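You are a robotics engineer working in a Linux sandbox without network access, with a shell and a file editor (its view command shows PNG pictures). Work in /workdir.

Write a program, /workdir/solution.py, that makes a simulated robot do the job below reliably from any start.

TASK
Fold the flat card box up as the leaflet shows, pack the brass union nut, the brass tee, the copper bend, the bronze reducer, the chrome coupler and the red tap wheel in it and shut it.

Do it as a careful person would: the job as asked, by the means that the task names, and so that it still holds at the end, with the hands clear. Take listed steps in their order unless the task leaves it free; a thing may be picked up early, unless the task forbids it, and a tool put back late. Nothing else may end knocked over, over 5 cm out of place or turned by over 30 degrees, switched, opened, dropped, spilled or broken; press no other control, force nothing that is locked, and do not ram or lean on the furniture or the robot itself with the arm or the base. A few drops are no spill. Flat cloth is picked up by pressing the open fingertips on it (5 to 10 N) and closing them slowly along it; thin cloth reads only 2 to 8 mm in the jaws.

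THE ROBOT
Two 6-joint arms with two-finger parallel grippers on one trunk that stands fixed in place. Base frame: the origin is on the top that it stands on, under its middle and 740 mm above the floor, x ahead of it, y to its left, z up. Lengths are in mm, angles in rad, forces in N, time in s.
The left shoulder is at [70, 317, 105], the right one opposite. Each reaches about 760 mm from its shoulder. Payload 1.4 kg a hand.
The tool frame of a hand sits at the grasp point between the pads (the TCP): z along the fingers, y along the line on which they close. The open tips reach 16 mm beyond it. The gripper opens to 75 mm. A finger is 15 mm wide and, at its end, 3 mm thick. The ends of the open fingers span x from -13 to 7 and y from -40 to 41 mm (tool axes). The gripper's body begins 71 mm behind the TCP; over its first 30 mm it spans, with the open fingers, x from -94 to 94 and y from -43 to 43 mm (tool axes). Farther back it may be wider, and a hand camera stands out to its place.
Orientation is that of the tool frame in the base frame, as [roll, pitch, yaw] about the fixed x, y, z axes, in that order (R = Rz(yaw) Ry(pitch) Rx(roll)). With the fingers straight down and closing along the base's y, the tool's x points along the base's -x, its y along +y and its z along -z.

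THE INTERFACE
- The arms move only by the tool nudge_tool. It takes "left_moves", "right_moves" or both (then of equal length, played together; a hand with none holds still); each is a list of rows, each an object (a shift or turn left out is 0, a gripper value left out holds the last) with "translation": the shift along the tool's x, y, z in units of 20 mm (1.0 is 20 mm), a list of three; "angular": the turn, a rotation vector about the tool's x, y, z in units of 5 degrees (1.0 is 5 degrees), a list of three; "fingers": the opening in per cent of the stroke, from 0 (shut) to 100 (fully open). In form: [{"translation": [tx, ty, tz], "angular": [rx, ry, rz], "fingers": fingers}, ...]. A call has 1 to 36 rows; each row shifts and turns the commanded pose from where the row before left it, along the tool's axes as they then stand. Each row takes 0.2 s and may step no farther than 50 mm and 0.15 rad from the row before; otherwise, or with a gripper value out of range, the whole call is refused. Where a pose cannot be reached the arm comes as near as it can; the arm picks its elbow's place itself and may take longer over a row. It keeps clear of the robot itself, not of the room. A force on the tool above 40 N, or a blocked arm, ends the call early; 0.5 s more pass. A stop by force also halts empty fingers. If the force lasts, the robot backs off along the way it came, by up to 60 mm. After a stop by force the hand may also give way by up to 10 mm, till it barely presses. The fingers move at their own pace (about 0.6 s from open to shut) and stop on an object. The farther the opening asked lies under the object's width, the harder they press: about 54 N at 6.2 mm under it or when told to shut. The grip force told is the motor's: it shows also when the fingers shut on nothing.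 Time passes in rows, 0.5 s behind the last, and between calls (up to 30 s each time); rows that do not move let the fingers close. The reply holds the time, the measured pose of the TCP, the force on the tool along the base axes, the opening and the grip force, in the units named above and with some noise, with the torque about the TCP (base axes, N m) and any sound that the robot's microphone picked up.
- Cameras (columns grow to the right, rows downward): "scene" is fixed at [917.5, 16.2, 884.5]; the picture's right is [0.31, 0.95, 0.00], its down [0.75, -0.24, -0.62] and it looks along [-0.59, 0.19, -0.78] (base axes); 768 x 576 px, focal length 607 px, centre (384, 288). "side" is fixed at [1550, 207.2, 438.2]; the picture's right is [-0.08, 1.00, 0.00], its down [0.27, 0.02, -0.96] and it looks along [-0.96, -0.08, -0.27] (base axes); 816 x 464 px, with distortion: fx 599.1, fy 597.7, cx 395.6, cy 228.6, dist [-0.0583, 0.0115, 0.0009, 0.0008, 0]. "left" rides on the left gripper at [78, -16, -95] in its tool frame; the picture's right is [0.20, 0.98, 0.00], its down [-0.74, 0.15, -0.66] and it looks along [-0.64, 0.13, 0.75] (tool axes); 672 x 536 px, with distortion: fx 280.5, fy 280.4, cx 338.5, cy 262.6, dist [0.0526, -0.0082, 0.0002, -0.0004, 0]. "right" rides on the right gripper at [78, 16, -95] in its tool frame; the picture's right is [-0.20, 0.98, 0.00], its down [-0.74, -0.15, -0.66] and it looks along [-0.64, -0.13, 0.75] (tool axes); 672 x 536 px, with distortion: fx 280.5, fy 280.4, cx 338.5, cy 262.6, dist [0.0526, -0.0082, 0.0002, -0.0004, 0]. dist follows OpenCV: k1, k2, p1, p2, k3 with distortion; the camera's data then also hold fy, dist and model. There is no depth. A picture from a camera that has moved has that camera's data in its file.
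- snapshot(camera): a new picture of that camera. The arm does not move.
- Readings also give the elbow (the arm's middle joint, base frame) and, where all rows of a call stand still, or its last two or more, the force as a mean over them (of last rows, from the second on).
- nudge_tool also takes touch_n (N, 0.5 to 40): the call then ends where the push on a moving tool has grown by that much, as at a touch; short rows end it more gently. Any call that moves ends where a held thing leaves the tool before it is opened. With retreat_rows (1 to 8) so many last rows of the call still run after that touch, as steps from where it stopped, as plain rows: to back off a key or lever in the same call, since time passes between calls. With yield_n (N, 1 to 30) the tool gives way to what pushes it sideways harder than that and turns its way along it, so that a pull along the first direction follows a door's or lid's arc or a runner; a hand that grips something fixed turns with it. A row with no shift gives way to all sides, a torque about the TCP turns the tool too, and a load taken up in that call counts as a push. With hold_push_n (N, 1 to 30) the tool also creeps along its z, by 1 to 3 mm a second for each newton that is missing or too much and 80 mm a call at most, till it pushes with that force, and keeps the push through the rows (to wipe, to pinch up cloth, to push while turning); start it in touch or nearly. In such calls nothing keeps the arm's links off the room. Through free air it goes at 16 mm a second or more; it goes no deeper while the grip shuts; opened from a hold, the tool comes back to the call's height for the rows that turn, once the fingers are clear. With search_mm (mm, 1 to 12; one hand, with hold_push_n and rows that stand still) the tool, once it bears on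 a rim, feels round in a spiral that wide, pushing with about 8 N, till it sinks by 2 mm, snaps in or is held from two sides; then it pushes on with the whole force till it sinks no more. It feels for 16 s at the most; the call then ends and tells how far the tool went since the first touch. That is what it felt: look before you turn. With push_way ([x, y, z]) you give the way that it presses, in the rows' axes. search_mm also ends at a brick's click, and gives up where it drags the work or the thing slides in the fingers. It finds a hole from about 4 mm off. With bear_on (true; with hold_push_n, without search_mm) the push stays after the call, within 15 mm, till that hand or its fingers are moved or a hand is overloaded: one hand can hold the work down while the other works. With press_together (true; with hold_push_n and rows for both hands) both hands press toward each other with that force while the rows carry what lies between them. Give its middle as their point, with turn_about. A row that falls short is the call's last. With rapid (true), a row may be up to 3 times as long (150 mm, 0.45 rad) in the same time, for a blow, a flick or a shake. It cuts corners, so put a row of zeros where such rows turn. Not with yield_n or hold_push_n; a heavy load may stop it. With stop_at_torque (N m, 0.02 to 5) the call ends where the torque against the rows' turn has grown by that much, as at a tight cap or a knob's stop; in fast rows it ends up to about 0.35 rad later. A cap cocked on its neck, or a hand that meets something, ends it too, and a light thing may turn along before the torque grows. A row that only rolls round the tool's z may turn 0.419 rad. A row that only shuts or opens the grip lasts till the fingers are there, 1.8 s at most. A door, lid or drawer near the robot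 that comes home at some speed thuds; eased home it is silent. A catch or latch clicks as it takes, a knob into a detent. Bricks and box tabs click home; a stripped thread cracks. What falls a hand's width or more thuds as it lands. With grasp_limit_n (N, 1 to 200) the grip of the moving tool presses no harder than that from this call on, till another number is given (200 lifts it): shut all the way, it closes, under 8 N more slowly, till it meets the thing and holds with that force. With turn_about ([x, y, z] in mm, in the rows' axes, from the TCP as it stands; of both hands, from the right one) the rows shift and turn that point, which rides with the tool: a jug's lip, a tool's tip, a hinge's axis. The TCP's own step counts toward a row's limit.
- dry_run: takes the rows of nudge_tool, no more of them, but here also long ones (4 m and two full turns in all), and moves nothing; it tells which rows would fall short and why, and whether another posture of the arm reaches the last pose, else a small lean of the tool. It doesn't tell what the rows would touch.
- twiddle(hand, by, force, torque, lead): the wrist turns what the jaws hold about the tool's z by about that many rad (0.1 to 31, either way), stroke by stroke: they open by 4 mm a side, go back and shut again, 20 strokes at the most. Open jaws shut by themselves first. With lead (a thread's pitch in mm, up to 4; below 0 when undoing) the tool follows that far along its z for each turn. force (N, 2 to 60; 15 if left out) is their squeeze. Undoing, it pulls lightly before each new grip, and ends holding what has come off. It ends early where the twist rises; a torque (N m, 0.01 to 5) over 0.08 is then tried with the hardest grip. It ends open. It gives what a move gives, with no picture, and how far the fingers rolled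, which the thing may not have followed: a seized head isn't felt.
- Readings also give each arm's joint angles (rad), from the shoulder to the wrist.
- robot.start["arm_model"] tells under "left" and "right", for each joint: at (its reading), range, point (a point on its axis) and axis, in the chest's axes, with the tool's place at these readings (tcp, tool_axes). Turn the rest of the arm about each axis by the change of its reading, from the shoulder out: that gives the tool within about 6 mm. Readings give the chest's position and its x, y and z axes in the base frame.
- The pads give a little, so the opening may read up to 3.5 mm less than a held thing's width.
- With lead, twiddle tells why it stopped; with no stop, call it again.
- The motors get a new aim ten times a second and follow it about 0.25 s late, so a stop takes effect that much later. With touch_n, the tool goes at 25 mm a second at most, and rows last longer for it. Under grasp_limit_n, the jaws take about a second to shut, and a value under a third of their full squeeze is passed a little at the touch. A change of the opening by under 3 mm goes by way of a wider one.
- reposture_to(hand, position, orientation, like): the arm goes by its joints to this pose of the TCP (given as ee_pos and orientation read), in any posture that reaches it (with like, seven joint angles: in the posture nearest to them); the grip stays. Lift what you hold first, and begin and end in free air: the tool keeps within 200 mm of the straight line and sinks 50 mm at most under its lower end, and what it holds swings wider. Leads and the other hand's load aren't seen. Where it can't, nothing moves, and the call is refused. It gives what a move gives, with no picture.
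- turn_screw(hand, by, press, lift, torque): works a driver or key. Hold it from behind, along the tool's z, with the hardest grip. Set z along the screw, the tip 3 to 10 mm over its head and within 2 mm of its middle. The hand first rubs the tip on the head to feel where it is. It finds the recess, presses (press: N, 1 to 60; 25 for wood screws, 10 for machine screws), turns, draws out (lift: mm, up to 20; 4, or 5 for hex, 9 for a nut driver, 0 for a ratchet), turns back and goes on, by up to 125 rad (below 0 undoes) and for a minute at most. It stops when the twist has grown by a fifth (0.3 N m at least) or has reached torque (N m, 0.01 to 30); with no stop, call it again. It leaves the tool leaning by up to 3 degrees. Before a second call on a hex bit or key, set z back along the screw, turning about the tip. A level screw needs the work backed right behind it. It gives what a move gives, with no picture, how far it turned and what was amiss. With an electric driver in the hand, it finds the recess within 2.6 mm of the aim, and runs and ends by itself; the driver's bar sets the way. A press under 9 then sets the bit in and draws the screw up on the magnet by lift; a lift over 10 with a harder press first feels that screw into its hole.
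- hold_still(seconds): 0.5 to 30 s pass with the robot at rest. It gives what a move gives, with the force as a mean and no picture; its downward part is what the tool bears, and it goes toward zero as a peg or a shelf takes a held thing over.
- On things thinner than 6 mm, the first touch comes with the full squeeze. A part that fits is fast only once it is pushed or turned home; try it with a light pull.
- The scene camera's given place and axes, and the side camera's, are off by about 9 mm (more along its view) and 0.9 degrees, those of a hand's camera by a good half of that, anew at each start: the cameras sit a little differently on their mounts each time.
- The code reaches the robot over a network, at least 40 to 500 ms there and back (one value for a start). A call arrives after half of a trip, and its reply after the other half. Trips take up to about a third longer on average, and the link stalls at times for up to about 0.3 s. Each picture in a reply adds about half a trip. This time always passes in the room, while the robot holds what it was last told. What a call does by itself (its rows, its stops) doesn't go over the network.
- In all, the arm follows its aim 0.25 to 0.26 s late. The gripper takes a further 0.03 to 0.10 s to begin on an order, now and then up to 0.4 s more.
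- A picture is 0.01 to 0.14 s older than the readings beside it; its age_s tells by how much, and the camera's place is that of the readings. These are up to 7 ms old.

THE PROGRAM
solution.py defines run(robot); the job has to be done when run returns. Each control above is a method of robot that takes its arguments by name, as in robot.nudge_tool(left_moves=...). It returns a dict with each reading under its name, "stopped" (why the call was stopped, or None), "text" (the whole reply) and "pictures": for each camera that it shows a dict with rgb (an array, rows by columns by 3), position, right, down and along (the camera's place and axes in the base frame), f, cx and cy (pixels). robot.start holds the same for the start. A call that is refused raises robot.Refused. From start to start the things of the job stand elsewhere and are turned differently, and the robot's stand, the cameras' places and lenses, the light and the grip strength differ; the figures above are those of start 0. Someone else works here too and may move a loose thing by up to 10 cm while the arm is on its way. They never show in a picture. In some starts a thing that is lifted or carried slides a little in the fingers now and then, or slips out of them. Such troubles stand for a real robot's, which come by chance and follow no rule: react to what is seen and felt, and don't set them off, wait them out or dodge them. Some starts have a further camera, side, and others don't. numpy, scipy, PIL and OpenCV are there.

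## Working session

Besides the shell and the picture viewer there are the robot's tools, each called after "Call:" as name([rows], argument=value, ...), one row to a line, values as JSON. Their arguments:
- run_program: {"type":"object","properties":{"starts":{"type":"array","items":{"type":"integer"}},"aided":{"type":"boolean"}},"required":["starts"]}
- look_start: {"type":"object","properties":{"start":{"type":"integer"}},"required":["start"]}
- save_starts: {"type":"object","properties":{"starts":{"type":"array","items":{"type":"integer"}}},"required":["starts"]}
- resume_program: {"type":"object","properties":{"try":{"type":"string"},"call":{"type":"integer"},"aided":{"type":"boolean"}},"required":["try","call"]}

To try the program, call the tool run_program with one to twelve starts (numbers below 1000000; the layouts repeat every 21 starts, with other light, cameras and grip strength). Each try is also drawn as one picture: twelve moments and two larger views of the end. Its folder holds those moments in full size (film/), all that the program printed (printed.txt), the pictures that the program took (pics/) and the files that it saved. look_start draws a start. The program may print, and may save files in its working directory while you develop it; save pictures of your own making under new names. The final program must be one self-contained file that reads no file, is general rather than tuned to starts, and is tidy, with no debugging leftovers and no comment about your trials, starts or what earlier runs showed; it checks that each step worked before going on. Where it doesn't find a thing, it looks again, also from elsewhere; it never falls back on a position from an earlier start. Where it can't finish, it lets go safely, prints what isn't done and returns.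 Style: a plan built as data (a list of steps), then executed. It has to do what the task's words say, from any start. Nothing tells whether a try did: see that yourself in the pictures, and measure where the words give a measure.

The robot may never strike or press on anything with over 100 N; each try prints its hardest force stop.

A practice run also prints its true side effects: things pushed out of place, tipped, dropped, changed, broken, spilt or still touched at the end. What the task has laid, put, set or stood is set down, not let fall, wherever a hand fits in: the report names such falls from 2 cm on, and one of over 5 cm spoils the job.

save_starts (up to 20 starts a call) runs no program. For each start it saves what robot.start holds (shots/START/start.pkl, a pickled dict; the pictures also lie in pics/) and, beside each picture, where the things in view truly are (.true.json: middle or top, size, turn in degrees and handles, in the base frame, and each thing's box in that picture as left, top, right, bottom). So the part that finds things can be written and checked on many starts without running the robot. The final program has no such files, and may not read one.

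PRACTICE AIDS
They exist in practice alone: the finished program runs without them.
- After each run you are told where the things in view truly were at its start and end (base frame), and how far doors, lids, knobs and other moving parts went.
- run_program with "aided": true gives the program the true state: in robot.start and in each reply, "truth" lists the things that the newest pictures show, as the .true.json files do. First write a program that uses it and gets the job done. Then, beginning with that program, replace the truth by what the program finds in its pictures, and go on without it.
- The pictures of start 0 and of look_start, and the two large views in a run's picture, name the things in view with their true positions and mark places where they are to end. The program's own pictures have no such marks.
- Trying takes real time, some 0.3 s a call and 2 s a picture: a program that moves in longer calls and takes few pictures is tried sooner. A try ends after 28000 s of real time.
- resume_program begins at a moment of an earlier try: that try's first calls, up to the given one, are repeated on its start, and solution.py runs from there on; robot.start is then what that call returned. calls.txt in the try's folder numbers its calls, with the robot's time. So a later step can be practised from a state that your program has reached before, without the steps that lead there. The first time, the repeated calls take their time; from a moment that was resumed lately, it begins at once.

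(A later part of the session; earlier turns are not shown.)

Call:
run_program(starts=[5029,4012,4001,4004,4010,4019,4044,4050], aided=true)

```text
start 5029: the program ran to its end; ended at 638 s after 381 calls; force stops 0; side effects: none; picture: runs/098_start5029/film.png
truly, at the start (base frame, mm): flat card box middle [214.0, 62.0, 2.0], turned 64.0 degrees; brass union nut middle [478.0, 380.0, 12.0], turned -125.0 degrees; flat card box inside top [213.0, 63.0, 3.0], turned 64.0 degrees; brass tee middle [442.0, 330.0, 14.0], turned -125.0 degrees; copper bend middle [403.0, 271.0, 13.0], turned -125.0 degrees; bronze reducer middle [536.0, 340.0, 14.0], turned -125.0 degrees; chrome coupler middle [501.0, 289.0, 14.0], turned -125.0 degrees; red tap wheel middle [466.0, 238.0, 13.0], turned -125.0 degrees; fittings tray middle [474.0, 307.0, 6.0], turned -125.0 degrees; pink t-shirt middle [291.0, 452.0, 35.0], its own corners (two of the hem, then the upper outer ends) [[344.0, 392.0, 2.0], [278.0, 432.0, 1.0], [349.0, 533.0, 1.0], [282.0, 357.0, 3.0]], the middle of its top edge [263.0, 554.0, 2.0], 17% lying open; flat card box right front ear middle [351.0, 127.0, 2.0], turned to -0.0 degrees (shut 90.0, open 0.0); flat card box right side middle [266.0, 169.0, 2.0], turned to 0.0 degrees (shut 90.0, open 0.0); flat card box right back ear middle [184.0, 209.0, 2.0], turned to 0.0 degrees (shut 90.0, open 0.0); flat card box left front ear middle [247.0, -86.0, 2.0], turned to -0.0 degrees (shut 90.0, open 0.0); flat card box front wall middle [297.0, 22.0, 2.0], turned to -0.0 degrees (shut 90.0, open 0.0); flat card box wall top middle [320.0, 10.0, 2.0], turned to -0.0 degrees (shut 90.0, open 0.0)
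truly, at the end (base frame, mm): flat card box middle [341.0, -50.0, 2.0], turned 47.0 degrees; brass union nut middle [478.0, 380.0, 12.0], turned -125.0 degrees; flat card box inside top [340.0, -49.0, 3.0], turned 47.0 degrees; brass tee middle [442.0, 330.0, 14.0], turned -125.0 degrees; copper bend middle [403.0, 271.0, 13.0], turned -125.0 degrees; bronze reducer middle [536.0, 340.0, 14.0], turned -125.0 degrees; chrome coupler middle [501.0, 289.0, 14.0], turned -125.0 degrees; red tap wheel middle [466.0, 238.0, 13.0], turned -125.0 degrees; pink t-shirt middle [291.0, 452.0, 35.0], its own corners (two of the hem, then the upper outer ends) [[344.0, 392.0, 2.0], [278.0, 432.0, 1.0], [349.0, 533.0, 1.0], [282.0, 357.0, 3.0]], the middle of its top edge [263.0, 554.0, 2.0], 17% lying open; fittings tray middle [474.0, 307.0, 6.0], turned -125.0 degrees; flat card box left front ear middle [343.0, -145.0, 24.0], turned to 89.6 degrees (shut 90.0, open 0.0); flat card box right lid wing middle [283.0, 153.0, 2.0], turned to 0.0 degrees (shut 90.0, open 0.0); flat card box left side middle [275.0, -120.0, 24.0], turned to 89.4 degrees (shut 90.0, open 0.0); flat card box wall top middle [390.0, -95.0, 46.0], turned to 91.7 degrees (shut 90.0, open 0.0); flat card box front wall middle [392.0, -97.0, 24.0], turned to 89.4 degrees (shut 90.0, open 0.0); flat card box inner wall middle [387.0, -92.0, 24.0], turned to 87.4 degrees (shut 90.0, open 0.0)
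truly, parts that move: flat card box right front ear turns from 90 (shut) to 0 (open) degrees: -0 at the start, -0.7 to 150.4 on the way, 89.6 at the end; flat card box right side turns from 90 (shut) to 0 (open) degrees: 0 at the start, 0 to 134.5 on the way, 89.3 at the end; flat card box right back ear turns from 90 (shut) to 0 (open) degrees: 0 at the start, -0.7 to 172 on the way, 96.6 at the end; flat card box left front ear turns from 90 (shut) to 0 (open) degrees: -0 at the start, -5.5 to 148.9 on the way, 89.6 at the end; flat card box front wall turns from 90 (shut) to 0 (open) degrees: -0 at the start, -0.5 to 91.9 on the way, 89.4 at the end; flat card box wall top turns from 90 (shut) to 0 (open) degrees: -0 at the start, -0 to 98.2 on the way, 91.7 at the end; flat card box inner wall turns from 90 (shut) to 0 (open) degrees: 0 at the start, 0 to 109.9 on the way, 87.4 at the end; flat card box right lid wing turns from 90 (shut) to 0 (open) degrees: 0 at the start, 0 to 0 on the way, 0 at the end
to the slots' does not work
END 15 call 380 t 638 real 1092 mem 354
  PEEK end 381 R [-260.8 -280.1  166.8] w60.3 g0 tab [-61.8   2.1] lfe=89.6 ls=89.4 wt=91.7 fw=89.4 iw=87.4 box (-48.8 24.8 2.0) 0

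start 4012: the program ran to its end; ended at 677 s after 390 calls; force stops 0; side effects: none; picture: runs/098_start4012/film.png
truly, at the start (base frame, mm): flat card box middle [272.0, 98.0, 2.0], turned 25.0 degrees; brass union nut middle [571.0, 439.0, 12.0], turned -113.0 degrees; flat card box inside top [271.0, 99.0, 3.0], turned 25.0 degrees; brass tee middle [546.0, 382.0, 14.0], turned -113.0 degrees; copper bend middle [520.0, 317.0, 13.0], turned -113.0 degrees; bronze reducer middle [636.0, 412.0, 14.0], turned -113.0 degrees; chrome coupler middle [612.0, 354.0, 14.0], turned -113.0 degrees; red tap wheel middle [588.0, 297.0, 13.0], turned -113.0 degrees; pink t-shirt middle [357.0, 529.0, 32.0], its own corners (two of the hem, then the upper outer ends) [[415.0, 462.0, 2.0], [348.0, 504.0, 1.0], [419.0, 604.0, 1.0], [353.0, 428.0, 3.0]], the middle of its top edge [334.0, 625.0, 2.0], 17% lying open; flat card box lid flap middle [161.0, 333.0, 2.0], turned to 0.0 degrees (shut 90.0, open 0.0); flat card box inner wall middle [333.0, -32.0, 2.0], turned to 0.0 degrees (shut 90.0, open 0.0); flat card box wall top middle [322.0, -9.0, 2.0], turned to -0.0 degrees (shut 90.0, open 0.0); flat card box right lid wing middle [293.0, 308.0, 2.0], turned to 0.0 degrees (shut 90.0, open 0.0); flat card box left front ear middle [205.0, -38.0, 2.0], turned to -0.0 degrees (shut 90.0, open 0.0); flat card box front wall middle [311.0, 15.0, 2.0], turned to -0.0 degrees (shut 90.0, open 0.0); flat card box lid middle [196.0, 259.0, 2.0], turned to -0.0 degrees (shut 90.0, open 0.0)
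truly, at the end (base frame, mm): flat card box middle [349.0, -45.0, 2.0], turned 45.0 degrees; brass union nut middle [571.0, 439.0, 12.0], turned -113.0 degrees; flat card box inside top [348.0, -44.0, 3.0], turned 45.0 degrees; brass tee middle [546.0, 382.0, 14.0], turned -113.0 degrees; copper bend middle [520.0, 317.0, 13.0], turned -113.0 degrees; bronze reducer middle [636.0, 412.0, 14.0], turned -113.0 degrees; chrome coupler middle [612.0, 354.0, 14.0], turned -113.0 degrees; red tap wheel middle [588.0, 297.0, 13.0], turned -113.0 degrees; pink t-shirt middle [357.0, 529.0, 32.0], its own corners (two of the hem, then the upper outer ends) [[415.0, 462.0, 2.0], [348.0, 504.0, 1.0], [419.0, 604.0, 1.0], [353.0, 428.0, 3.0]], the middle of its top edge [334.0, 625.0, 2.0], 17% lying open; fittings tray middle [582.0, 367.0, 6.0], turned -113.0 degrees; flat card box right lid wing middle [297.0, 159.0, 2.0], turned to 0.1 degrees (shut 90.0, open 0.0); flat card box left front ear middle [348.0, -140.0, 24.0], turned to 89.6 degrees (shut 90.0, open 0.0); flat card box left side middle [281.0, -114.0, 24.0], turned to 89.4 degrees (shut 90.0, open 0.0); flat card box wall top middle [396.0, -92.0, 46.0], turned to 92.0 degrees (shut 90.0, open 0.0); flat card box front wall middle [399.0, -94.0, 24.0], turned to 89.4 degrees (shut 90.0, open 0.0); flat card box right back ear middle [355.0, 50.0, 24.0], turned to 96.3 degrees (shut 90.0, open 0.0)
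truly, parts that move: flat card box lid flap turns from 90 (shut) to 0 (open) degrees: 0 at the start, 0 to 0 on the way, -0 at the end; flat card box inner wall turns from 90 (shut) to 0 (open) degrees: 0 at the start, 0 to 109 on the way, 87.1 at the end; flat card box wall top turns from 90 (shut) to 0 (open) degrees: -0 at the start, -0 to 98.8 on the way, 92 at the end; flat card box right lid wing turns from 90 (shut) to 0 (open) degrees: 0 at the start, 0 to 0.1 on the way, 0.1 at the end; flat card box left front ear turns from 90 (shut) to 0 (open) degrees: -0 at the start, -8.4 to 145.3 on the way, 89.6 at the end; flat card box front wall turns from 90 (shut) to 0 (open) degrees: -0 at the start, -0.7 to 92 on the way, 89.4 at the end; flat card box lid turns from 90 (shut) to 0 (open) degrees: -0 at the start, -0 to 2.8 on the way, 0.1 at the end; flat card box right front ear turns from 90 (shut) to 0 (open) degrees: -0 at the start, -2.1 to 146.9 on the way, 89.6 at the end
ess its tabs into the slots' does not work
END 15 call 388 t 676 real 1130 mem 353
  PEEK end 390 R [-268.2 -297.   168.5] w60.0 g0  lfe=89.6 ls=89.4 wt=92.0 fw=89.4 rbe=96.3 box (-39.6 22.7 -0.0) 0

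start 4001: the program ran to its end; ended at 691 s after 391 calls; force stops 0; side effects: none; picture: runs/098_start4001/film.png
truly, at the start (base frame, mm): flat card box middle [245.0, 71.0, 2.0], turned 38.0 degrees; brass union nut middle [503.0, 412.0, 12.0], turned -74.0 degrees; flat card box inside top [243.0, 72.0, 3.0], turned 38.0 degrees; brass tee middle [518.0, 352.0, 14.0], turned -74.0 degrees; copper bend middle [538.0, 285.0, 13.0], turned -75.0 degrees; bronze reducer middle [570.0, 431.0, 14.0], turned -74.0 degrees; chrome coupler middle [587.0, 371.0, 14.0], turned -74.0 degrees; red tap wheel middle [604.0, 311.0, 13.0], turned -74.0 degrees; pink t-shirt middle [314.0, 495.0, 32.0], its own corners (two of the hem, then the upper outer ends) [[379.0, 426.0, 2.0], [313.0, 468.0, 1.0], [385.0, 569.0, 1.0], [317.0, 393.0, 3.0]], the middle of its top edge [299.0, 590.0, 2.0], 18% lying open; flat card box inner wall middle [332.0, -43.0, 2.0], turned to 0.0 degrees (shut 90.0, open 0.0); flat card box wall top middle [317.0, -22.0, 2.0], turned to -0.0 degrees (shut 90.0, open 0.0); flat card box left front ear middle [208.0, -77.0, 2.0], turned to -0.0 degrees (shut 90.0, open 0.0); flat card box front wall middle [301.0, -2.0, 2.0], turned to -0.0 degrees (shut 90.0, open 0.0); flat card box right lid wing middle [220.0, 280.0, 2.0], turned to 0.0 degrees (shut 90.0, open 0.0); flat card box lid flap middle [85.0, 276.0, 2.0], turned to 0.0 degrees (shut 90.0, open 0.0); flat card box right front ear middle [396.0, 69.0, 2.0], turned to -0.0 degrees (shut 90.0, open 0.0)
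truly, at the end (base frame, mm): flat card box middle [309.0, -15.0, 2.0], turned 42.0 degrees; brass union nut middle [503.0, 412.0, 12.0], turned -74.0 degrees; flat card box inside top [308.0, -13.0, 3.0], turned 42.0 degrees; brass tee middle [518.0, 352.0, 14.0], turned -74.0 degrees; copper bend middle [538.0, 285.0, 13.0], turned -75.0 degrees; bronze reducer middle [570.0, 431.0, 14.0], turned -74.0 degrees; chrome coupler middle [587.0, 371.0, 14.0], turned -74.0 degrees; red tap wheel middle [604.0, 311.0, 13.0], turned -74.0 degrees; pink t-shirt middle [314.0, 495.0, 32.0], its own corners (two of the hem, then the upper outer ends) [[379.0, 426.0, 2.0], [313.0, 468.0, 1.0], [385.0, 569.0, 1.0], [317.0, 393.0, 3.0]], the middle of its top edge [299.0, 590.0, 2.0], 18% lying open; fittings tray middle [556.0, 362.0, 6.0], turned -74.0 degrees; flat card box right lid wing middle [270.0, 193.0, 9.0], turned to 1.1 degrees (shut 90.0, open 0.0); flat card box right back ear middle [324.0, 84.0, 29.0], turned to 95.4 degrees (shut 90.0, open 0.0); flat card box lid flap middle [136.0, 179.0, 16.0], turned to 0.8 degrees (shut 90.0, open 0.0); flat card box left front ear middle [299.0, -112.0, 29.0], turned to 90.9 degrees (shut 90.0, open 0.0); flat card box wall top middle [380.0, -93.0, 33.0], turned to 26.5 degrees (shut 90.0, open 0.0); flat card box lid middle [190.0, 118.0, 8.0], turned to 4.1 degrees (shut 90.0, open 0.0)
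truly, parts that move: flat card box inner wall turns from 90 (shut) to 0 (open) degrees: 0 at the start, 0 to 121.6 on the way, 70.9 at the end; flat card box wall top turns from 90 (shut) to 0 (open) degrees: -0 at the start, -1.2 to 97.3 on the way, 26.5 at the end; flat card box left front ear turns from 90 (shut) to 0 (open) degrees: -0 at the start, -8.9 to 156.1 on the way, 90.9 at the end; flat card box front wall turns from 90 (shut) to 0 (open) degrees: -0 at the start, -0.3 to 91.7 on the way, 38.9 at the end; flat card box right lid wing turns from 90 (shut) to 0 (open) degrees: 0 at the start, 0 to 1.2 on the way, 1.1 at the end; flat card box lid flap turns from 90 (shut) to 0 (open) degrees: 0 at the start, 0 to 0.8 on the way, 0.8 at the end; flat card box right front ear turns from 90 (shut) to 0 (open) degrees: -0 at the start, -2.2 to 149.3 on the way, 83.2 at the end; flat card box left side turns from 90 (shut) to 0 (open) degrees: 0 at the start, -0.1 to 138.7 on the way, 79.3 at the end
step 'press its tabs into the slots' does not work
END 15 call 389 t 690 real 1097 mem 353
  PEEK end 391 R [-249.5 -335.9  167.8] w60.0 g0  rbe=95.4 lfe=90.9 wt=26.5 lid=4.1 box (-46.7 72.2 -3.0) 0

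start 4004: the program ran to its end; ended at 600 s after 362 calls; force stops 0; side effects: none; picture: runs/098_start4004/film.png
truly, at the start (base frame, mm): flat card box middle [202.0, 58.0, 2.0], turned 33.0 degrees; brass union nut middle [416.0, 238.0, 12.0], turned -37.0 degrees; flat card box inside top [201.0, 60.0, 3.0], turned 33.0 degrees; brass tee middle [465.0, 200.0, 14.0], turned -37.0 degrees; copper bend middle [521.0, 159.0, 13.0], turned -37.0 degrees; bronze reducer middle [459.0, 294.0, 14.0], turned -37.0 degrees; chrome coupler middle [508.0, 257.0, 14.0], turned -37.0 degrees; red tap wheel middle [557.0, 219.0, 13.0], turned -37.0 degrees; fittings tray middle [489.0, 231.0, 6.0], turned -37.0 degrees; flat card box right back ear middle [253.0, 199.0, 2.0], turned to 0.0 degrees (shut 90.0, open 0.0); pink t-shirt middle [326.0, 487.0, 35.0], its own corners (two of the hem, then the upper outer ends) [[380.0, 427.0, 2.0], [313.0, 468.0, 1.0], [384.0, 568.0, 1.0], [317.0, 393.0, 3.0]], the middle of its top edge [298.0, 589.0, 2.0], 17% lying open; flat card box right side middle [303.0, 122.0, 2.0], turned to 0.0 degrees (shut 90.0, open 0.0); flat card box right lid wing middle [196.0, 269.0, 2.0], turned to 0.0 degrees (shut 90.0, open 0.0); flat card box right front ear middle [353.0, 43.0, 2.0], turned to -0.0 degrees (shut 90.0, open 0.0); flat card box inner wall middle [279.0, -62.0, 2.0], turned to 0.0 degrees (shut 90.0, open 0.0); flat card box wall top middle [266.0, -41.0, 2.0], turned to -0.0 degrees (shut 90.0, open 0.0)
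truly, at the end (base frame, mm): flat card box middle [374.0, -75.0, 0.0], turned 45.0 degrees; brass union nut middle [416.0, 238.0, 12.0], turned -37.0 degrees; flat card box inside top [373.0, -74.0, 1.0], turned 45.0 degrees; brass tee middle [465.0, 200.0, 14.0], turned -37.0 degrees; copper bend middle [521.0, 159.0, 13.0], turned -37.0 degrees; bronze reducer middle [459.0, 294.0, 14.0], turned -37.0 degrees; chrome coupler middle [508.0, 257.0, 14.0], turned -37.0 degrees; red tap wheel middle [557.0, 219.0, 13.0], turned -37.0 degrees; pink t-shirt middle [326.0, 487.0, 35.0], its own corners (two of the hem, then the upper outer ends) [[380.0, 427.0, 2.0], [313.0, 468.0, 1.0], [384.0, 568.0, 1.0], [317.0, 393.0, 3.0]], the middle of its top edge [298.0, 589.0, 2.0], 17% lying open; fittings tray middle [489.0, 231.0, 6.0], turned -37.0 degrees; flat card box left front ear middle [373.0, -177.0, 16.0], turned to 84.2 degrees (shut 90.0, open 0.0); flat card box left side middle [305.0, -148.0, 22.0], turned to 81.2 degrees (shut 90.0, open 0.0); flat card box wall top middle [445.0, -147.0, 23.0], turned to 52.2 degrees (shut 90.0, open 0.0); flat card box inner wall middle [431.0, -133.0, 36.0], turned to 58.4 degrees (shut 90.0, open 0.0); flat card box right lid wing middle [324.0, 129.0, 2.0], turned to 0.4 degrees (shut 90.0, open 0.0); flat card box front wall middle [434.0, -136.0, 5.0], turned to 50.7 degrees (shut 90.0, open 0.0)
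truly, parts that move: flat card box right back ear turns from 90 (shut) to 0 (open) degrees: 0 at the start, -1.3 to 172 on the way, 96 at the end; flat card box right side turns from 90 (shut) to 0 (open) degrees: 0 at the start, 0 to 135.2 on the way, 73.4 at the end; flat card box right lid wing turns from 90 (shut) to 0 (open) degrees: 0 at the start, 0 to 0.4 on the way, 0.4 at the end; flat card box right front ear turns from 90 (shut) to 0 (open) degrees: -0 at the start, -1.9 to 147.3 on the way, 87.1 at the end; flat card box inner wall turns from 90 (shut) to 0 (open) degrees: 0 at the start, 0 to 110.3 on the way, 58.4 at the end; flat card box wall top turns from 90 (shut) to 0 (open) degrees: -0 at the start, -0 to 99 on the way, 52.2 at the end; flat card box front wall turns from 90 (shut) to 0 (open) degrees: -0 at the start, -0.5 to 92.2 on the way, 50.7 at the end; flat card box lid turns from 90 (shut) to 0 (open) degrees: -0 at the start, -0 to 31.9 on the way, 10.8 at the end
 the slots' does not work
END 15 call 361 t 600 real 1034 mem 355
  PEEK end 362 R [-256.5 -297.2  165.7] w60.3 g0 tab [-54.2  57.2] lfe=84.2 ls=81.2 wt=52.2 iw=58.4 fw=50.7 box (-43.2 -16.2 -0.0) 9

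start 4010: the program ran to its end; ended at 789 s after 391 calls; force stops 0; side effects: none; picture: runs/098_start4010/film.png
truly, at the start (base frame, mm): flat card box middle [230.0, 86.0, 2.0], turned 68.0 degrees; brass union nut middle [473.0, 368.0, 12.0], turned -78.0 degrees; flat card box inside top [228.0, 87.0, 3.0], turned 68.0 degrees; brass tee middle [484.0, 307.0, 14.0], turned -78.0 degrees; copper bend middle [500.0, 238.0, 13.0], turned -78.0 degrees; bronze reducer middle [541.0, 382.0, 14.0], turned -78.0 degrees; chrome coupler middle [554.0, 321.0, 14.0], turned -78.0 degrees; red tap wheel middle [567.0, 261.0, 13.0], turned -78.0 degrees; pink t-shirt middle [323.0, 491.0, 33.0], its own corners (two of the hem, then the upper outer ends) [[380.0, 426.0, 2.0], [313.0, 468.0, 1.0], [384.0, 568.0, 1.0], [317.0, 393.0, 3.0]], the middle of its top edge [299.0, 590.0, 2.0], 17% lying open; flat card box left front ear middle [272.0, -60.0, 2.0], turned to -0.0 degrees (shut 90.0, open 0.0); flat card box right lid wing middle [104.0, 255.0, 2.0], turned to 0.0 degrees (shut 90.0, open 0.0); flat card box right back ear middle [191.0, 231.0, 2.0], turned to 0.0 degrees (shut 90.0, open 0.0); flat card box inner wall middle [362.0, 32.0, 2.0], turned to 0.0 degrees (shut 90.0, open 0.0); flat card box wall top middle [339.0, 42.0, 2.0], turned to -0.0 degrees (shut 90.0, open 0.0); flat card box left side middle [185.0, -24.0, 2.0], turned to 0.0 degrees (shut 90.0, open 0.0); flat card box right side middle [275.0, 196.0, 2.0], turned to 0.0 degrees (shut 90.0, open 0.0)
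truly, at the end (base frame, mm): flat card box middle [347.0, -50.0, 2.0], turned 45.0 degrees; brass union nut middle [473.0, 368.0, 12.0], turned -78.0 degrees; flat card box inside top [346.0, -49.0, 4.0], turned 45.0 degrees; brass tee middle [484.0, 307.0, 14.0], turned -78.0 degrees; copper bend middle [500.0, 238.0, 13.0], turned -78.0 degrees; bronze reducer middle [541.0, 382.0, 14.0], turned -78.0 degrees; chrome coupler middle [554.0, 321.0, 14.0], turned -78.0 degrees; red tap wheel middle [567.0, 261.0, 13.0], turned -78.0 degrees; pink t-shirt middle [323.0, 491.0, 33.0], its own corners (two of the hem, then the upper outer ends) [[380.0, 426.0, 2.0], [313.0, 468.0, 1.0], [384.0, 568.0, 1.0], [317.0, 393.0, 3.0]], the middle of its top edge [299.0, 590.0, 2.0], 17% lying open; fittings tray middle [523.0, 315.0, 6.0], turned -78.0 degrees; flat card box right lid wing middle [296.0, 155.0, 6.0], turned to 0.6 degrees (shut 90.0, open 0.0); flat card box left front ear middle [345.0, -150.0, 27.0], turned to 83.7 degrees (shut 90.0, open 0.0); flat card box wall top middle [417.0, -120.0, 37.0], turned to 36.4 degrees (shut 90.0, open 0.0); flat card box inner wall middle [404.0, -107.0, 52.0], turned to 62.7 degrees (shut 90.0, open 0.0); flat card box left side middle [277.0, -121.0, 25.0], turned to 80.4 degrees (shut 90.0, open 0.0); flat card box front wall middle [406.0, -109.0, 17.0], turned to 51.1 degrees (shut 90.0, open 0.0)
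truly, parts that move: flat card box left front ear turns from 90 (shut) to 0 (open) degrees: -0 at the start, -7.9 to 149.3 on the way, 83.7 at the end; flat card box right lid wing turns from 90 (shut) to 0 (open) degrees: 0 at the start, 0 to 0.7 on the way, 0.6 at the end; flat card box right back ear turns from 90 (shut) to 0 (open) degrees: 0 at the start, -1.8 to 172 on the way, 97.9 at the end; flat card box inner wall turns from 90 (shut) to 0 (open) degrees: 0 at the start, 0 to 109.3 on the way, 62.7 at the end; flat card box wall top turns from 90 (shut) to 0 (open) degrees: -0 at the start, -0 to 98.2 on the way, 36.4 at the end; flat card box left side turns from 90 (shut) to 0 (open) degrees: 0 at the start, 0 to 138.2 on the way, 80.4 at the end; flat card box right side turns from 90 (shut) to 0 (open) degrees: 0 at the start, 0 to 135.9 on the way, 78.5 at the end; flat card box front wall turns from 90 (shut) to 0 (open) degrees: -0 at the start, -0.2 to 91.4 on the way, 51.1 at the end
o the slots' does not work
END 15 call 390 t 788 real 1228 mem 355
  PEEK end 391 R [-274.7 -278.2  170.4] w59.8 g0 tab [-59.3  65.4] lfe=83.7 wt=36.4 iw=62.7 ls=80.4 fw=51.1 box (-44.6 20.6 -0.0) 2

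start 4019: the program ran to its end; ended at 603 s after 386 calls; force stops 0; side effects: none; picture: runs/098_start4019/film.png
truly, at the start (base frame, mm): flat card box middle [207.0, 99.0, 2.0], turned 24.0 degrees; brass union nut middle [535.0, 226.0, 12.0], turned 146.0 degrees; flat card box inside top [206.0, 100.0, 3.0], turned 24.0 degrees; brass tee middle [484.0, 262.0, 14.0], turned 146.0 degrees; copper bend middle [425.0, 299.0, 13.0], turned 146.0 degrees; bronze reducer middle [496.0, 168.0, 14.0], turned 146.0 degrees; chrome coupler middle [444.0, 202.0, 14.0], turned 146.0 degrees; red tap wheel middle [393.0, 237.0, 13.0], turned 146.0 degrees; fittings tray middle [462.0, 229.0, 6.0], turned 146.0 degrees; flat card box right back ear middle [279.0, 230.0, 2.0], turned to 0.0 degrees (shut 90.0, open 0.0); flat card box right lid wing middle [234.0, 308.0, 2.0], turned to 0.0 degrees (shut 90.0, open 0.0); flat card box right side middle [316.0, 147.0, 2.0], turned to 0.0 degrees (shut 90.0, open 0.0); pink t-shirt middle [326.0, 487.0, 35.0], its own corners (two of the hem, then the upper outer ends) [[380.0, 427.0, 2.0], [313.0, 468.0, 1.0], [384.0, 568.0, 1.0], [317.0, 393.0, 3.0]], the middle of its top edge [298.0, 589.0, 2.0], 17% lying open; flat card box right front ear middle [354.0, 60.0, 2.0], turned to -0.0 degrees (shut 90.0, open 0.0); flat card box back wall middle [170.0, 183.0, 2.0], turned to -0.0 degrees (shut 90.0, open 0.0); flat card box lid middle [135.0, 262.0, 2.0], turned to -0.0 degrees (shut 90.0, open 0.0)
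truly, at the end (base frame, mm): flat card box middle [346.0, -38.0, 2.0], turned 45.0 degrees; brass union nut middle [535.0, 226.0, 12.0], turned 146.0 degrees; flat card box inside top [345.0, -37.0, 3.0], turned 45.0 degrees; brass tee middle [484.0, 262.0, 14.0], turned 146.0 degrees; copper bend middle [425.0, 299.0, 13.0], turned 146.0 degrees; bronze reducer middle [496.0, 168.0, 14.0], turned 146.0 degrees; chrome coupler middle [444.0, 202.0, 14.0], turned 146.0 degrees; red tap wheel middle [393.0, 237.0, 13.0], turned 146.0 degrees; pink t-shirt middle [326.0, 487.0, 35.0], its own corners (two of the hem, then the upper outer ends) [[380.0, 427.0, 2.0], [313.0, 468.0, 1.0], [384.0, 568.0, 1.0], [317.0, 393.0, 3.0]], the middle of its top edge [298.0, 589.0, 2.0], 17% lying open; fittings tray middle [462.0, 229.0, 6.0], turned 146.0 degrees; flat card box right lid wing middle [296.0, 167.0, 2.0], turned to 0.1 degrees (shut 90.0, open 0.0); flat card box left front ear middle [340.0, -147.0, 33.0], turned to 75.4 degrees (shut 90.0, open 0.0); flat card box inner wall middle [447.0, -140.0, -1.0], turned to -0.0 degrees (shut 90.0, open 0.0); flat card box wall top middle [429.0, -122.0, 0.0], turned to -0.0 degrees (shut 90.0, open 0.0); flat card box left side middle [271.0, -113.0, 22.0], turned to 65.6 degrees (shut 90.0, open 0.0); flat card box right back ear middle [357.0, 61.0, 30.0], turned to 95.8 degrees (shut 90.0, open 0.0)
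truly, parts that move: flat card box right back ear turns from 90 (shut) to 0 (open) degrees: 0 at the start, -0.8 to 172 on the way, 95.8 at the end; flat card box right lid wing turns from 90 (shut) to 0 (open) degrees: 0 at the start, 0 to 0.1 on the way, 0.1 at the end; flat card box right side turns from 90 (shut) to 0 (open) degrees: 0 at the start, 0 to 134.6 on the way, 75.3 at the end; flat card box right front ear turns from 90 (shut) to 0 (open) degrees: -0 at the start, -0.8 to 147.7 on the way, 80.6 at the end; flat card box back wall turns from 90 (shut) to 0 (open) degrees: -0 at the start, -0.2 to 0.1 on the way, -0 at the end; flat card box lid turns from 90 (shut) to 0 (open) degrees: -0 at the start, -0.1 to 0.6 on the way, 0.2 at the end; flat card box inner wall turns from 90 (shut) to 0 (open) degrees: 0 at the start, 0 to 0 on the way, -0 at the end; flat card box lid flap turns from 90 (shut) to 0 (open) degrees: 0 at the start, 0 to 0 on the way, -0 at the end
ILED the step 'press its tabs into the slots' does not work
END 15 call 384 t 603 real 978 mem 356
  PEEK end 386 R [-266.3 -301.7  170. ] w59.7 g0  lfe=75.4 ls=65.6 rbe=95.8 box (-36.8 29.8 -0.0) 0

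start 4044: the program ran to its end; ended at 685 s after 386 calls; force stops 0; side effects: none; picture: runs/098_start4044/film.png
truly, at the start (base frame, mm): flat card box middle [245.0, 79.0, 2.0], turned 12.0 degrees; brass union nut middle [471.0, 332.0, 12.0], turned -20.0 degrees; flat card box inside top [245.0, 81.0, 3.0], turned 12.0 degrees; brass tee middle [529.0, 310.0, 14.0], turned -20.0 degrees; copper bend middle [596.0, 287.0, 13.0], turned -20.0 degrees; bronze reducer middle [495.0, 398.0, 14.0], turned -20.0 degrees; chrome coupler middle [554.0, 377.0, 14.0], turned -20.0 degrees; red tap wheel middle [612.0, 356.0, 13.0], turned -20.0 degrees; pink t-shirt middle [325.0, 488.0, 35.0], its own corners (two of the hem, then the upper outer ends) [[380.0, 427.0, 2.0], [313.0, 468.0, 1.0], [384.0, 568.0, 1.0], [317.0, 393.0, 3.0]], the middle of its top edge [298.0, 589.0, 2.0], 17% lying open; flat card box inner wall middle [276.0, -61.0, 2.0], turned to 0.0 degrees (shut 90.0, open 0.0); flat card box lid flap middle [190.0, 333.0, 2.0], turned to 0.0 degrees (shut 90.0, open 0.0); flat card box wall top middle [271.0, -36.0, 2.0], turned to -0.0 degrees (shut 90.0, open 0.0); flat card box right front ear middle [382.0, 12.0, 2.0], turned to -0.0 degrees (shut 90.0, open 0.0); flat card box front wall middle [265.0, -11.0, 2.0], turned to -0.0 degrees (shut 90.0, open 0.0); flat card box left front ear middle [149.0, -39.0, 2.0], turned to -0.0 degrees (shut 90.0, open 0.0); flat card box right lid wing middle [313.0, 279.0, 2.0], turned to 0.0 degrees (shut 90.0, open 0.0)
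truly, at the end (base frame, mm): flat card box middle [356.0, -74.0, 2.0], turned 45.0 degrees; brass union nut middle [471.0, 332.0, 12.0], turned -20.0 degrees; flat card box inside top [355.0, -73.0, 3.0], turned 45.0 degrees; brass tee middle [529.0, 310.0, 14.0], turned -20.0 degrees; copper bend middle [596.0, 287.0, 13.0], turned -20.0 degrees; bronze reducer middle [495.0, 398.0, 14.0], turned -20.0 degrees; chrome coupler middle [554.0, 377.0, 14.0], turned -20.0 degrees; red tap wheel middle [612.0, 356.0, 13.0], turned -20.0 degrees; pink t-shirt middle [325.0, 488.0, 35.0], its own corners (two of the hem, then the upper outer ends) [[380.0, 427.0, 2.0], [313.0, 468.0, 1.0], [384.0, 568.0, 1.0], [317.0, 393.0, 3.0]], the middle of its top edge [298.0, 589.0, 2.0], 17% lying open; fittings tray middle [543.0, 347.0, 6.0], turned -20.0 degrees; flat card box left front ear middle [355.0, -178.0, 20.0], turned to 81.7 degrees (shut 90.0, open 0.0); flat card box wall top middle [432.0, -151.0, 19.0], turned to 53.9 degrees (shut 90.0, open 0.0); flat card box inner wall middle [419.0, -138.0, 35.0], turned to 59.6 degrees (shut 90.0, open 0.0); flat card box left side middle [287.0, -148.0, 24.0], turned to 78.7 degrees (shut 90.0, open 0.0); flat card box right lid wing middle [307.0, 130.0, 2.0], turned to 0.5 degrees (shut 90.0, open 0.0); flat card box front wall middle [418.0, -137.0, 4.0], turned to 38.5 degrees (shut 90.0, open 0.0)
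truly, parts that move: flat card box inner wall turns from 90 (shut) to 0 (open) degrees: 0 at the start, 0 to 109.8 on the way, 59.6 at the end; flat card box lid flap turns from 90 (shut) to 0 (open) degrees: 0 at the start, 0 to 0 on the way, 0 at the end; flat card box wall top turns from 90 (shut) to 0 (open) degrees: -0 at the start, -0 to 97.3 on the way, 53.9 at the end; flat card box right front ear turns from 90 (shut) to 0 (open) degrees: -0 at the start, -1.9 to 151.3 on the way, 82.9 at the end; flat card box front wall turns from 90 (shut) to 0 (open) degrees: -0 at the start, -0.4 to 91.9 on the way, 38.5 at the end; flat card box left front ear turns from 90 (shut) to 0 (open) degrees: -0 at the start, -5.6 to 147.2 on the way, 81.7 at the end; flat card box right lid wing turns from 90 (shut) to 0 (open) degrees: 0 at the start, 0 to 0.5 on the way, 0.5 at the end; flat card box right side turns from 90 (shut) to 0 (open) degrees: 0 at the start, 0 to 135.3 on the way, 74.3 at the end
o the slots' does not work
END 15 call 385 t 684 real 1081 mem 354
  PEEK end 386 R [-230.3 -307.   168.9] w59.8 g0 tab [-65.   57.1] lfe=81.7 wt=53.9 iw=59.6 ls=78.7 fw=38.5 box (-55.2 -2.8 -0.0) 8

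start 4050: the program ran to its end; ended at 626 s after 368 calls; force stops 0; side effects: none; picture: runs/098_start4050/film.png
truly, at the start (base frame, mm): flat card box middle [220.0, 119.0, 2.0], turned 37.0 degrees; brass union nut middle [555.0, 228.0, 12.0], turned 120.0 degrees; flat card box inside top [219.0, 120.0, 3.0], turned 37.0 degrees; brass tee middle [525.0, 283.0, 14.0], turned 120.0 degrees; copper bend middle [489.0, 343.0, 13.0], turned 120.0 degrees; bronze reducer middle [494.0, 193.0, 14.0], turned 120.0 degrees; chrome coupler middle [463.0, 247.0, 14.0], turned 120.0 degrees; red tap wheel middle [432.0, 301.0, 13.0], turned 120.0 degrees; fittings tray middle [491.0, 263.0, 6.0], turned 120.0 degrees; flat card box right side middle [316.0, 190.0, 2.0], turned to 0.0 degrees (shut 90.0, open 0.0); flat card box right back ear middle [261.0, 263.0, 2.0], turned to 0.0 degrees (shut 90.0, open 0.0); flat card box right front ear middle [372.0, 114.0, 2.0], turned to -0.0 degrees (shut 90.0, open 0.0); flat card box right lid wing middle [199.0, 329.0, 2.0], turned to 0.0 degrees (shut 90.0, open 0.0); pink t-shirt middle [361.0, 522.0, 35.0], its own corners (two of the hem, then the upper outer ends) [[415.0, 462.0, 2.0], [349.0, 503.0, 1.0], [419.0, 604.0, 1.0], [353.0, 428.0, 3.0]], the middle of its top edge [334.0, 625.0, 2.0], 17% lying open; flat card box back wall middle [165.0, 193.0, 2.0], turned to -0.0 degrees (shut 90.0, open 0.0); flat card box front wall middle [275.0, 45.0, 2.0], turned to -0.0 degrees (shut 90.0, open 0.0)
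truly, at the end (base frame, mm): flat card box middle [361.0, -72.0, 1.0], turned 45.0 degrees; brass union nut middle [555.0, 228.0, 12.0], turned 120.0 degrees; flat card box inside top [360.0, -71.0, 3.0], turned 45.0 degrees; brass tee middle [525.0, 283.0, 14.0], turned 120.0 degrees; copper bend middle [489.0, 343.0, 13.0], turned 120.0 degrees; bronze reducer middle [494.0, 193.0, 14.0], turned 120.0 degrees; chrome coupler middle [463.0, 247.0, 14.0], turned 120.0 degrees; red tap wheel middle [432.0, 301.0, 13.0], turned 120.0 degrees; pink t-shirt middle [361.0, 522.0, 35.0], its own corners (two of the hem, then the upper outer ends) [[415.0, 462.0, 2.0], [349.0, 503.0, 1.0], [419.0, 604.0, 1.0], [353.0, 428.0, 3.0]], the middle of its top edge [334.0, 625.0, 2.0], 17% lying open; fittings tray middle [491.0, 263.0, 6.0], turned 120.0 degrees; flat card box left front ear middle [362.0, -175.0, 19.0], turned to 79.1 degrees (shut 90.0, open 0.0); flat card box left side middle [292.0, -145.0, 24.0], turned to 80.2 degrees (shut 90.0, open 0.0); flat card box wall top middle [437.0, -148.0, 19.0], turned to 54.3 degrees (shut 90.0, open 0.0); flat card box inner wall middle [425.0, -135.0, 35.0], turned to 59.4 degrees (shut 90.0, open 0.0); flat card box right lid wing middle [311.0, 132.0, 2.0], turned to 0.5 degrees (shut 90.0, open 0.0); flat card box front wall middle [423.0, -134.0, 4.0], turned to 38.1 degrees (shut 90.0, open 0.0)
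truly, parts that move: flat card box right side turns from 90 (shut) to 0 (open) degrees: 0 at the start, 0 to 136.4 on the way, 77.3 at the end; flat card box right back ear turns from 90 (shut) to 0 (open) degrees: 0 at the start, -1 to 172 on the way, 95.9 at the end; flat card box right front ear turns from 90 (shut) to 0 (open) degrees: -0 at the start, -4.1 to 148.3 on the way, 80.6 at the end; flat card box right lid wing turns from 90 (shut) to 0 (open) degrees: 0 at the start, 0 to 0.5 on the way, 0.5 at the end; flat card box back wall turns from 90 (shut) to 0 (open) degrees: -0 at the start, -47 to 1 on the way, -18.5 at the end; flat card box front wall turns from 90 (shut) to 0 (open) degrees: -0 at the start, -0.4 to 91.7 on the way, 38.1 at the end; flat card box inner wall turns from 90 (shut) to 0 (open) degrees: 0 at the start, 0 to 109 on the way, 59.4 at the end; flat card box lid turns from 90 (shut) to 0 (open) degrees: -0 at the start, -0 to 30.7 on the way, 11.2 at the end
o the slots' does not work
END 15 call 367 t 626 real 1029 mem 352
  PEEK end 368 R [-248.2 -290.   171.8] w59.8 g0 tab [-65.3  57. ] lfe=79.1 ls=80.2 wt=54.3 iw=59.4 fw=38.1 box (-50.2 -4.9 -0.0) 7
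```

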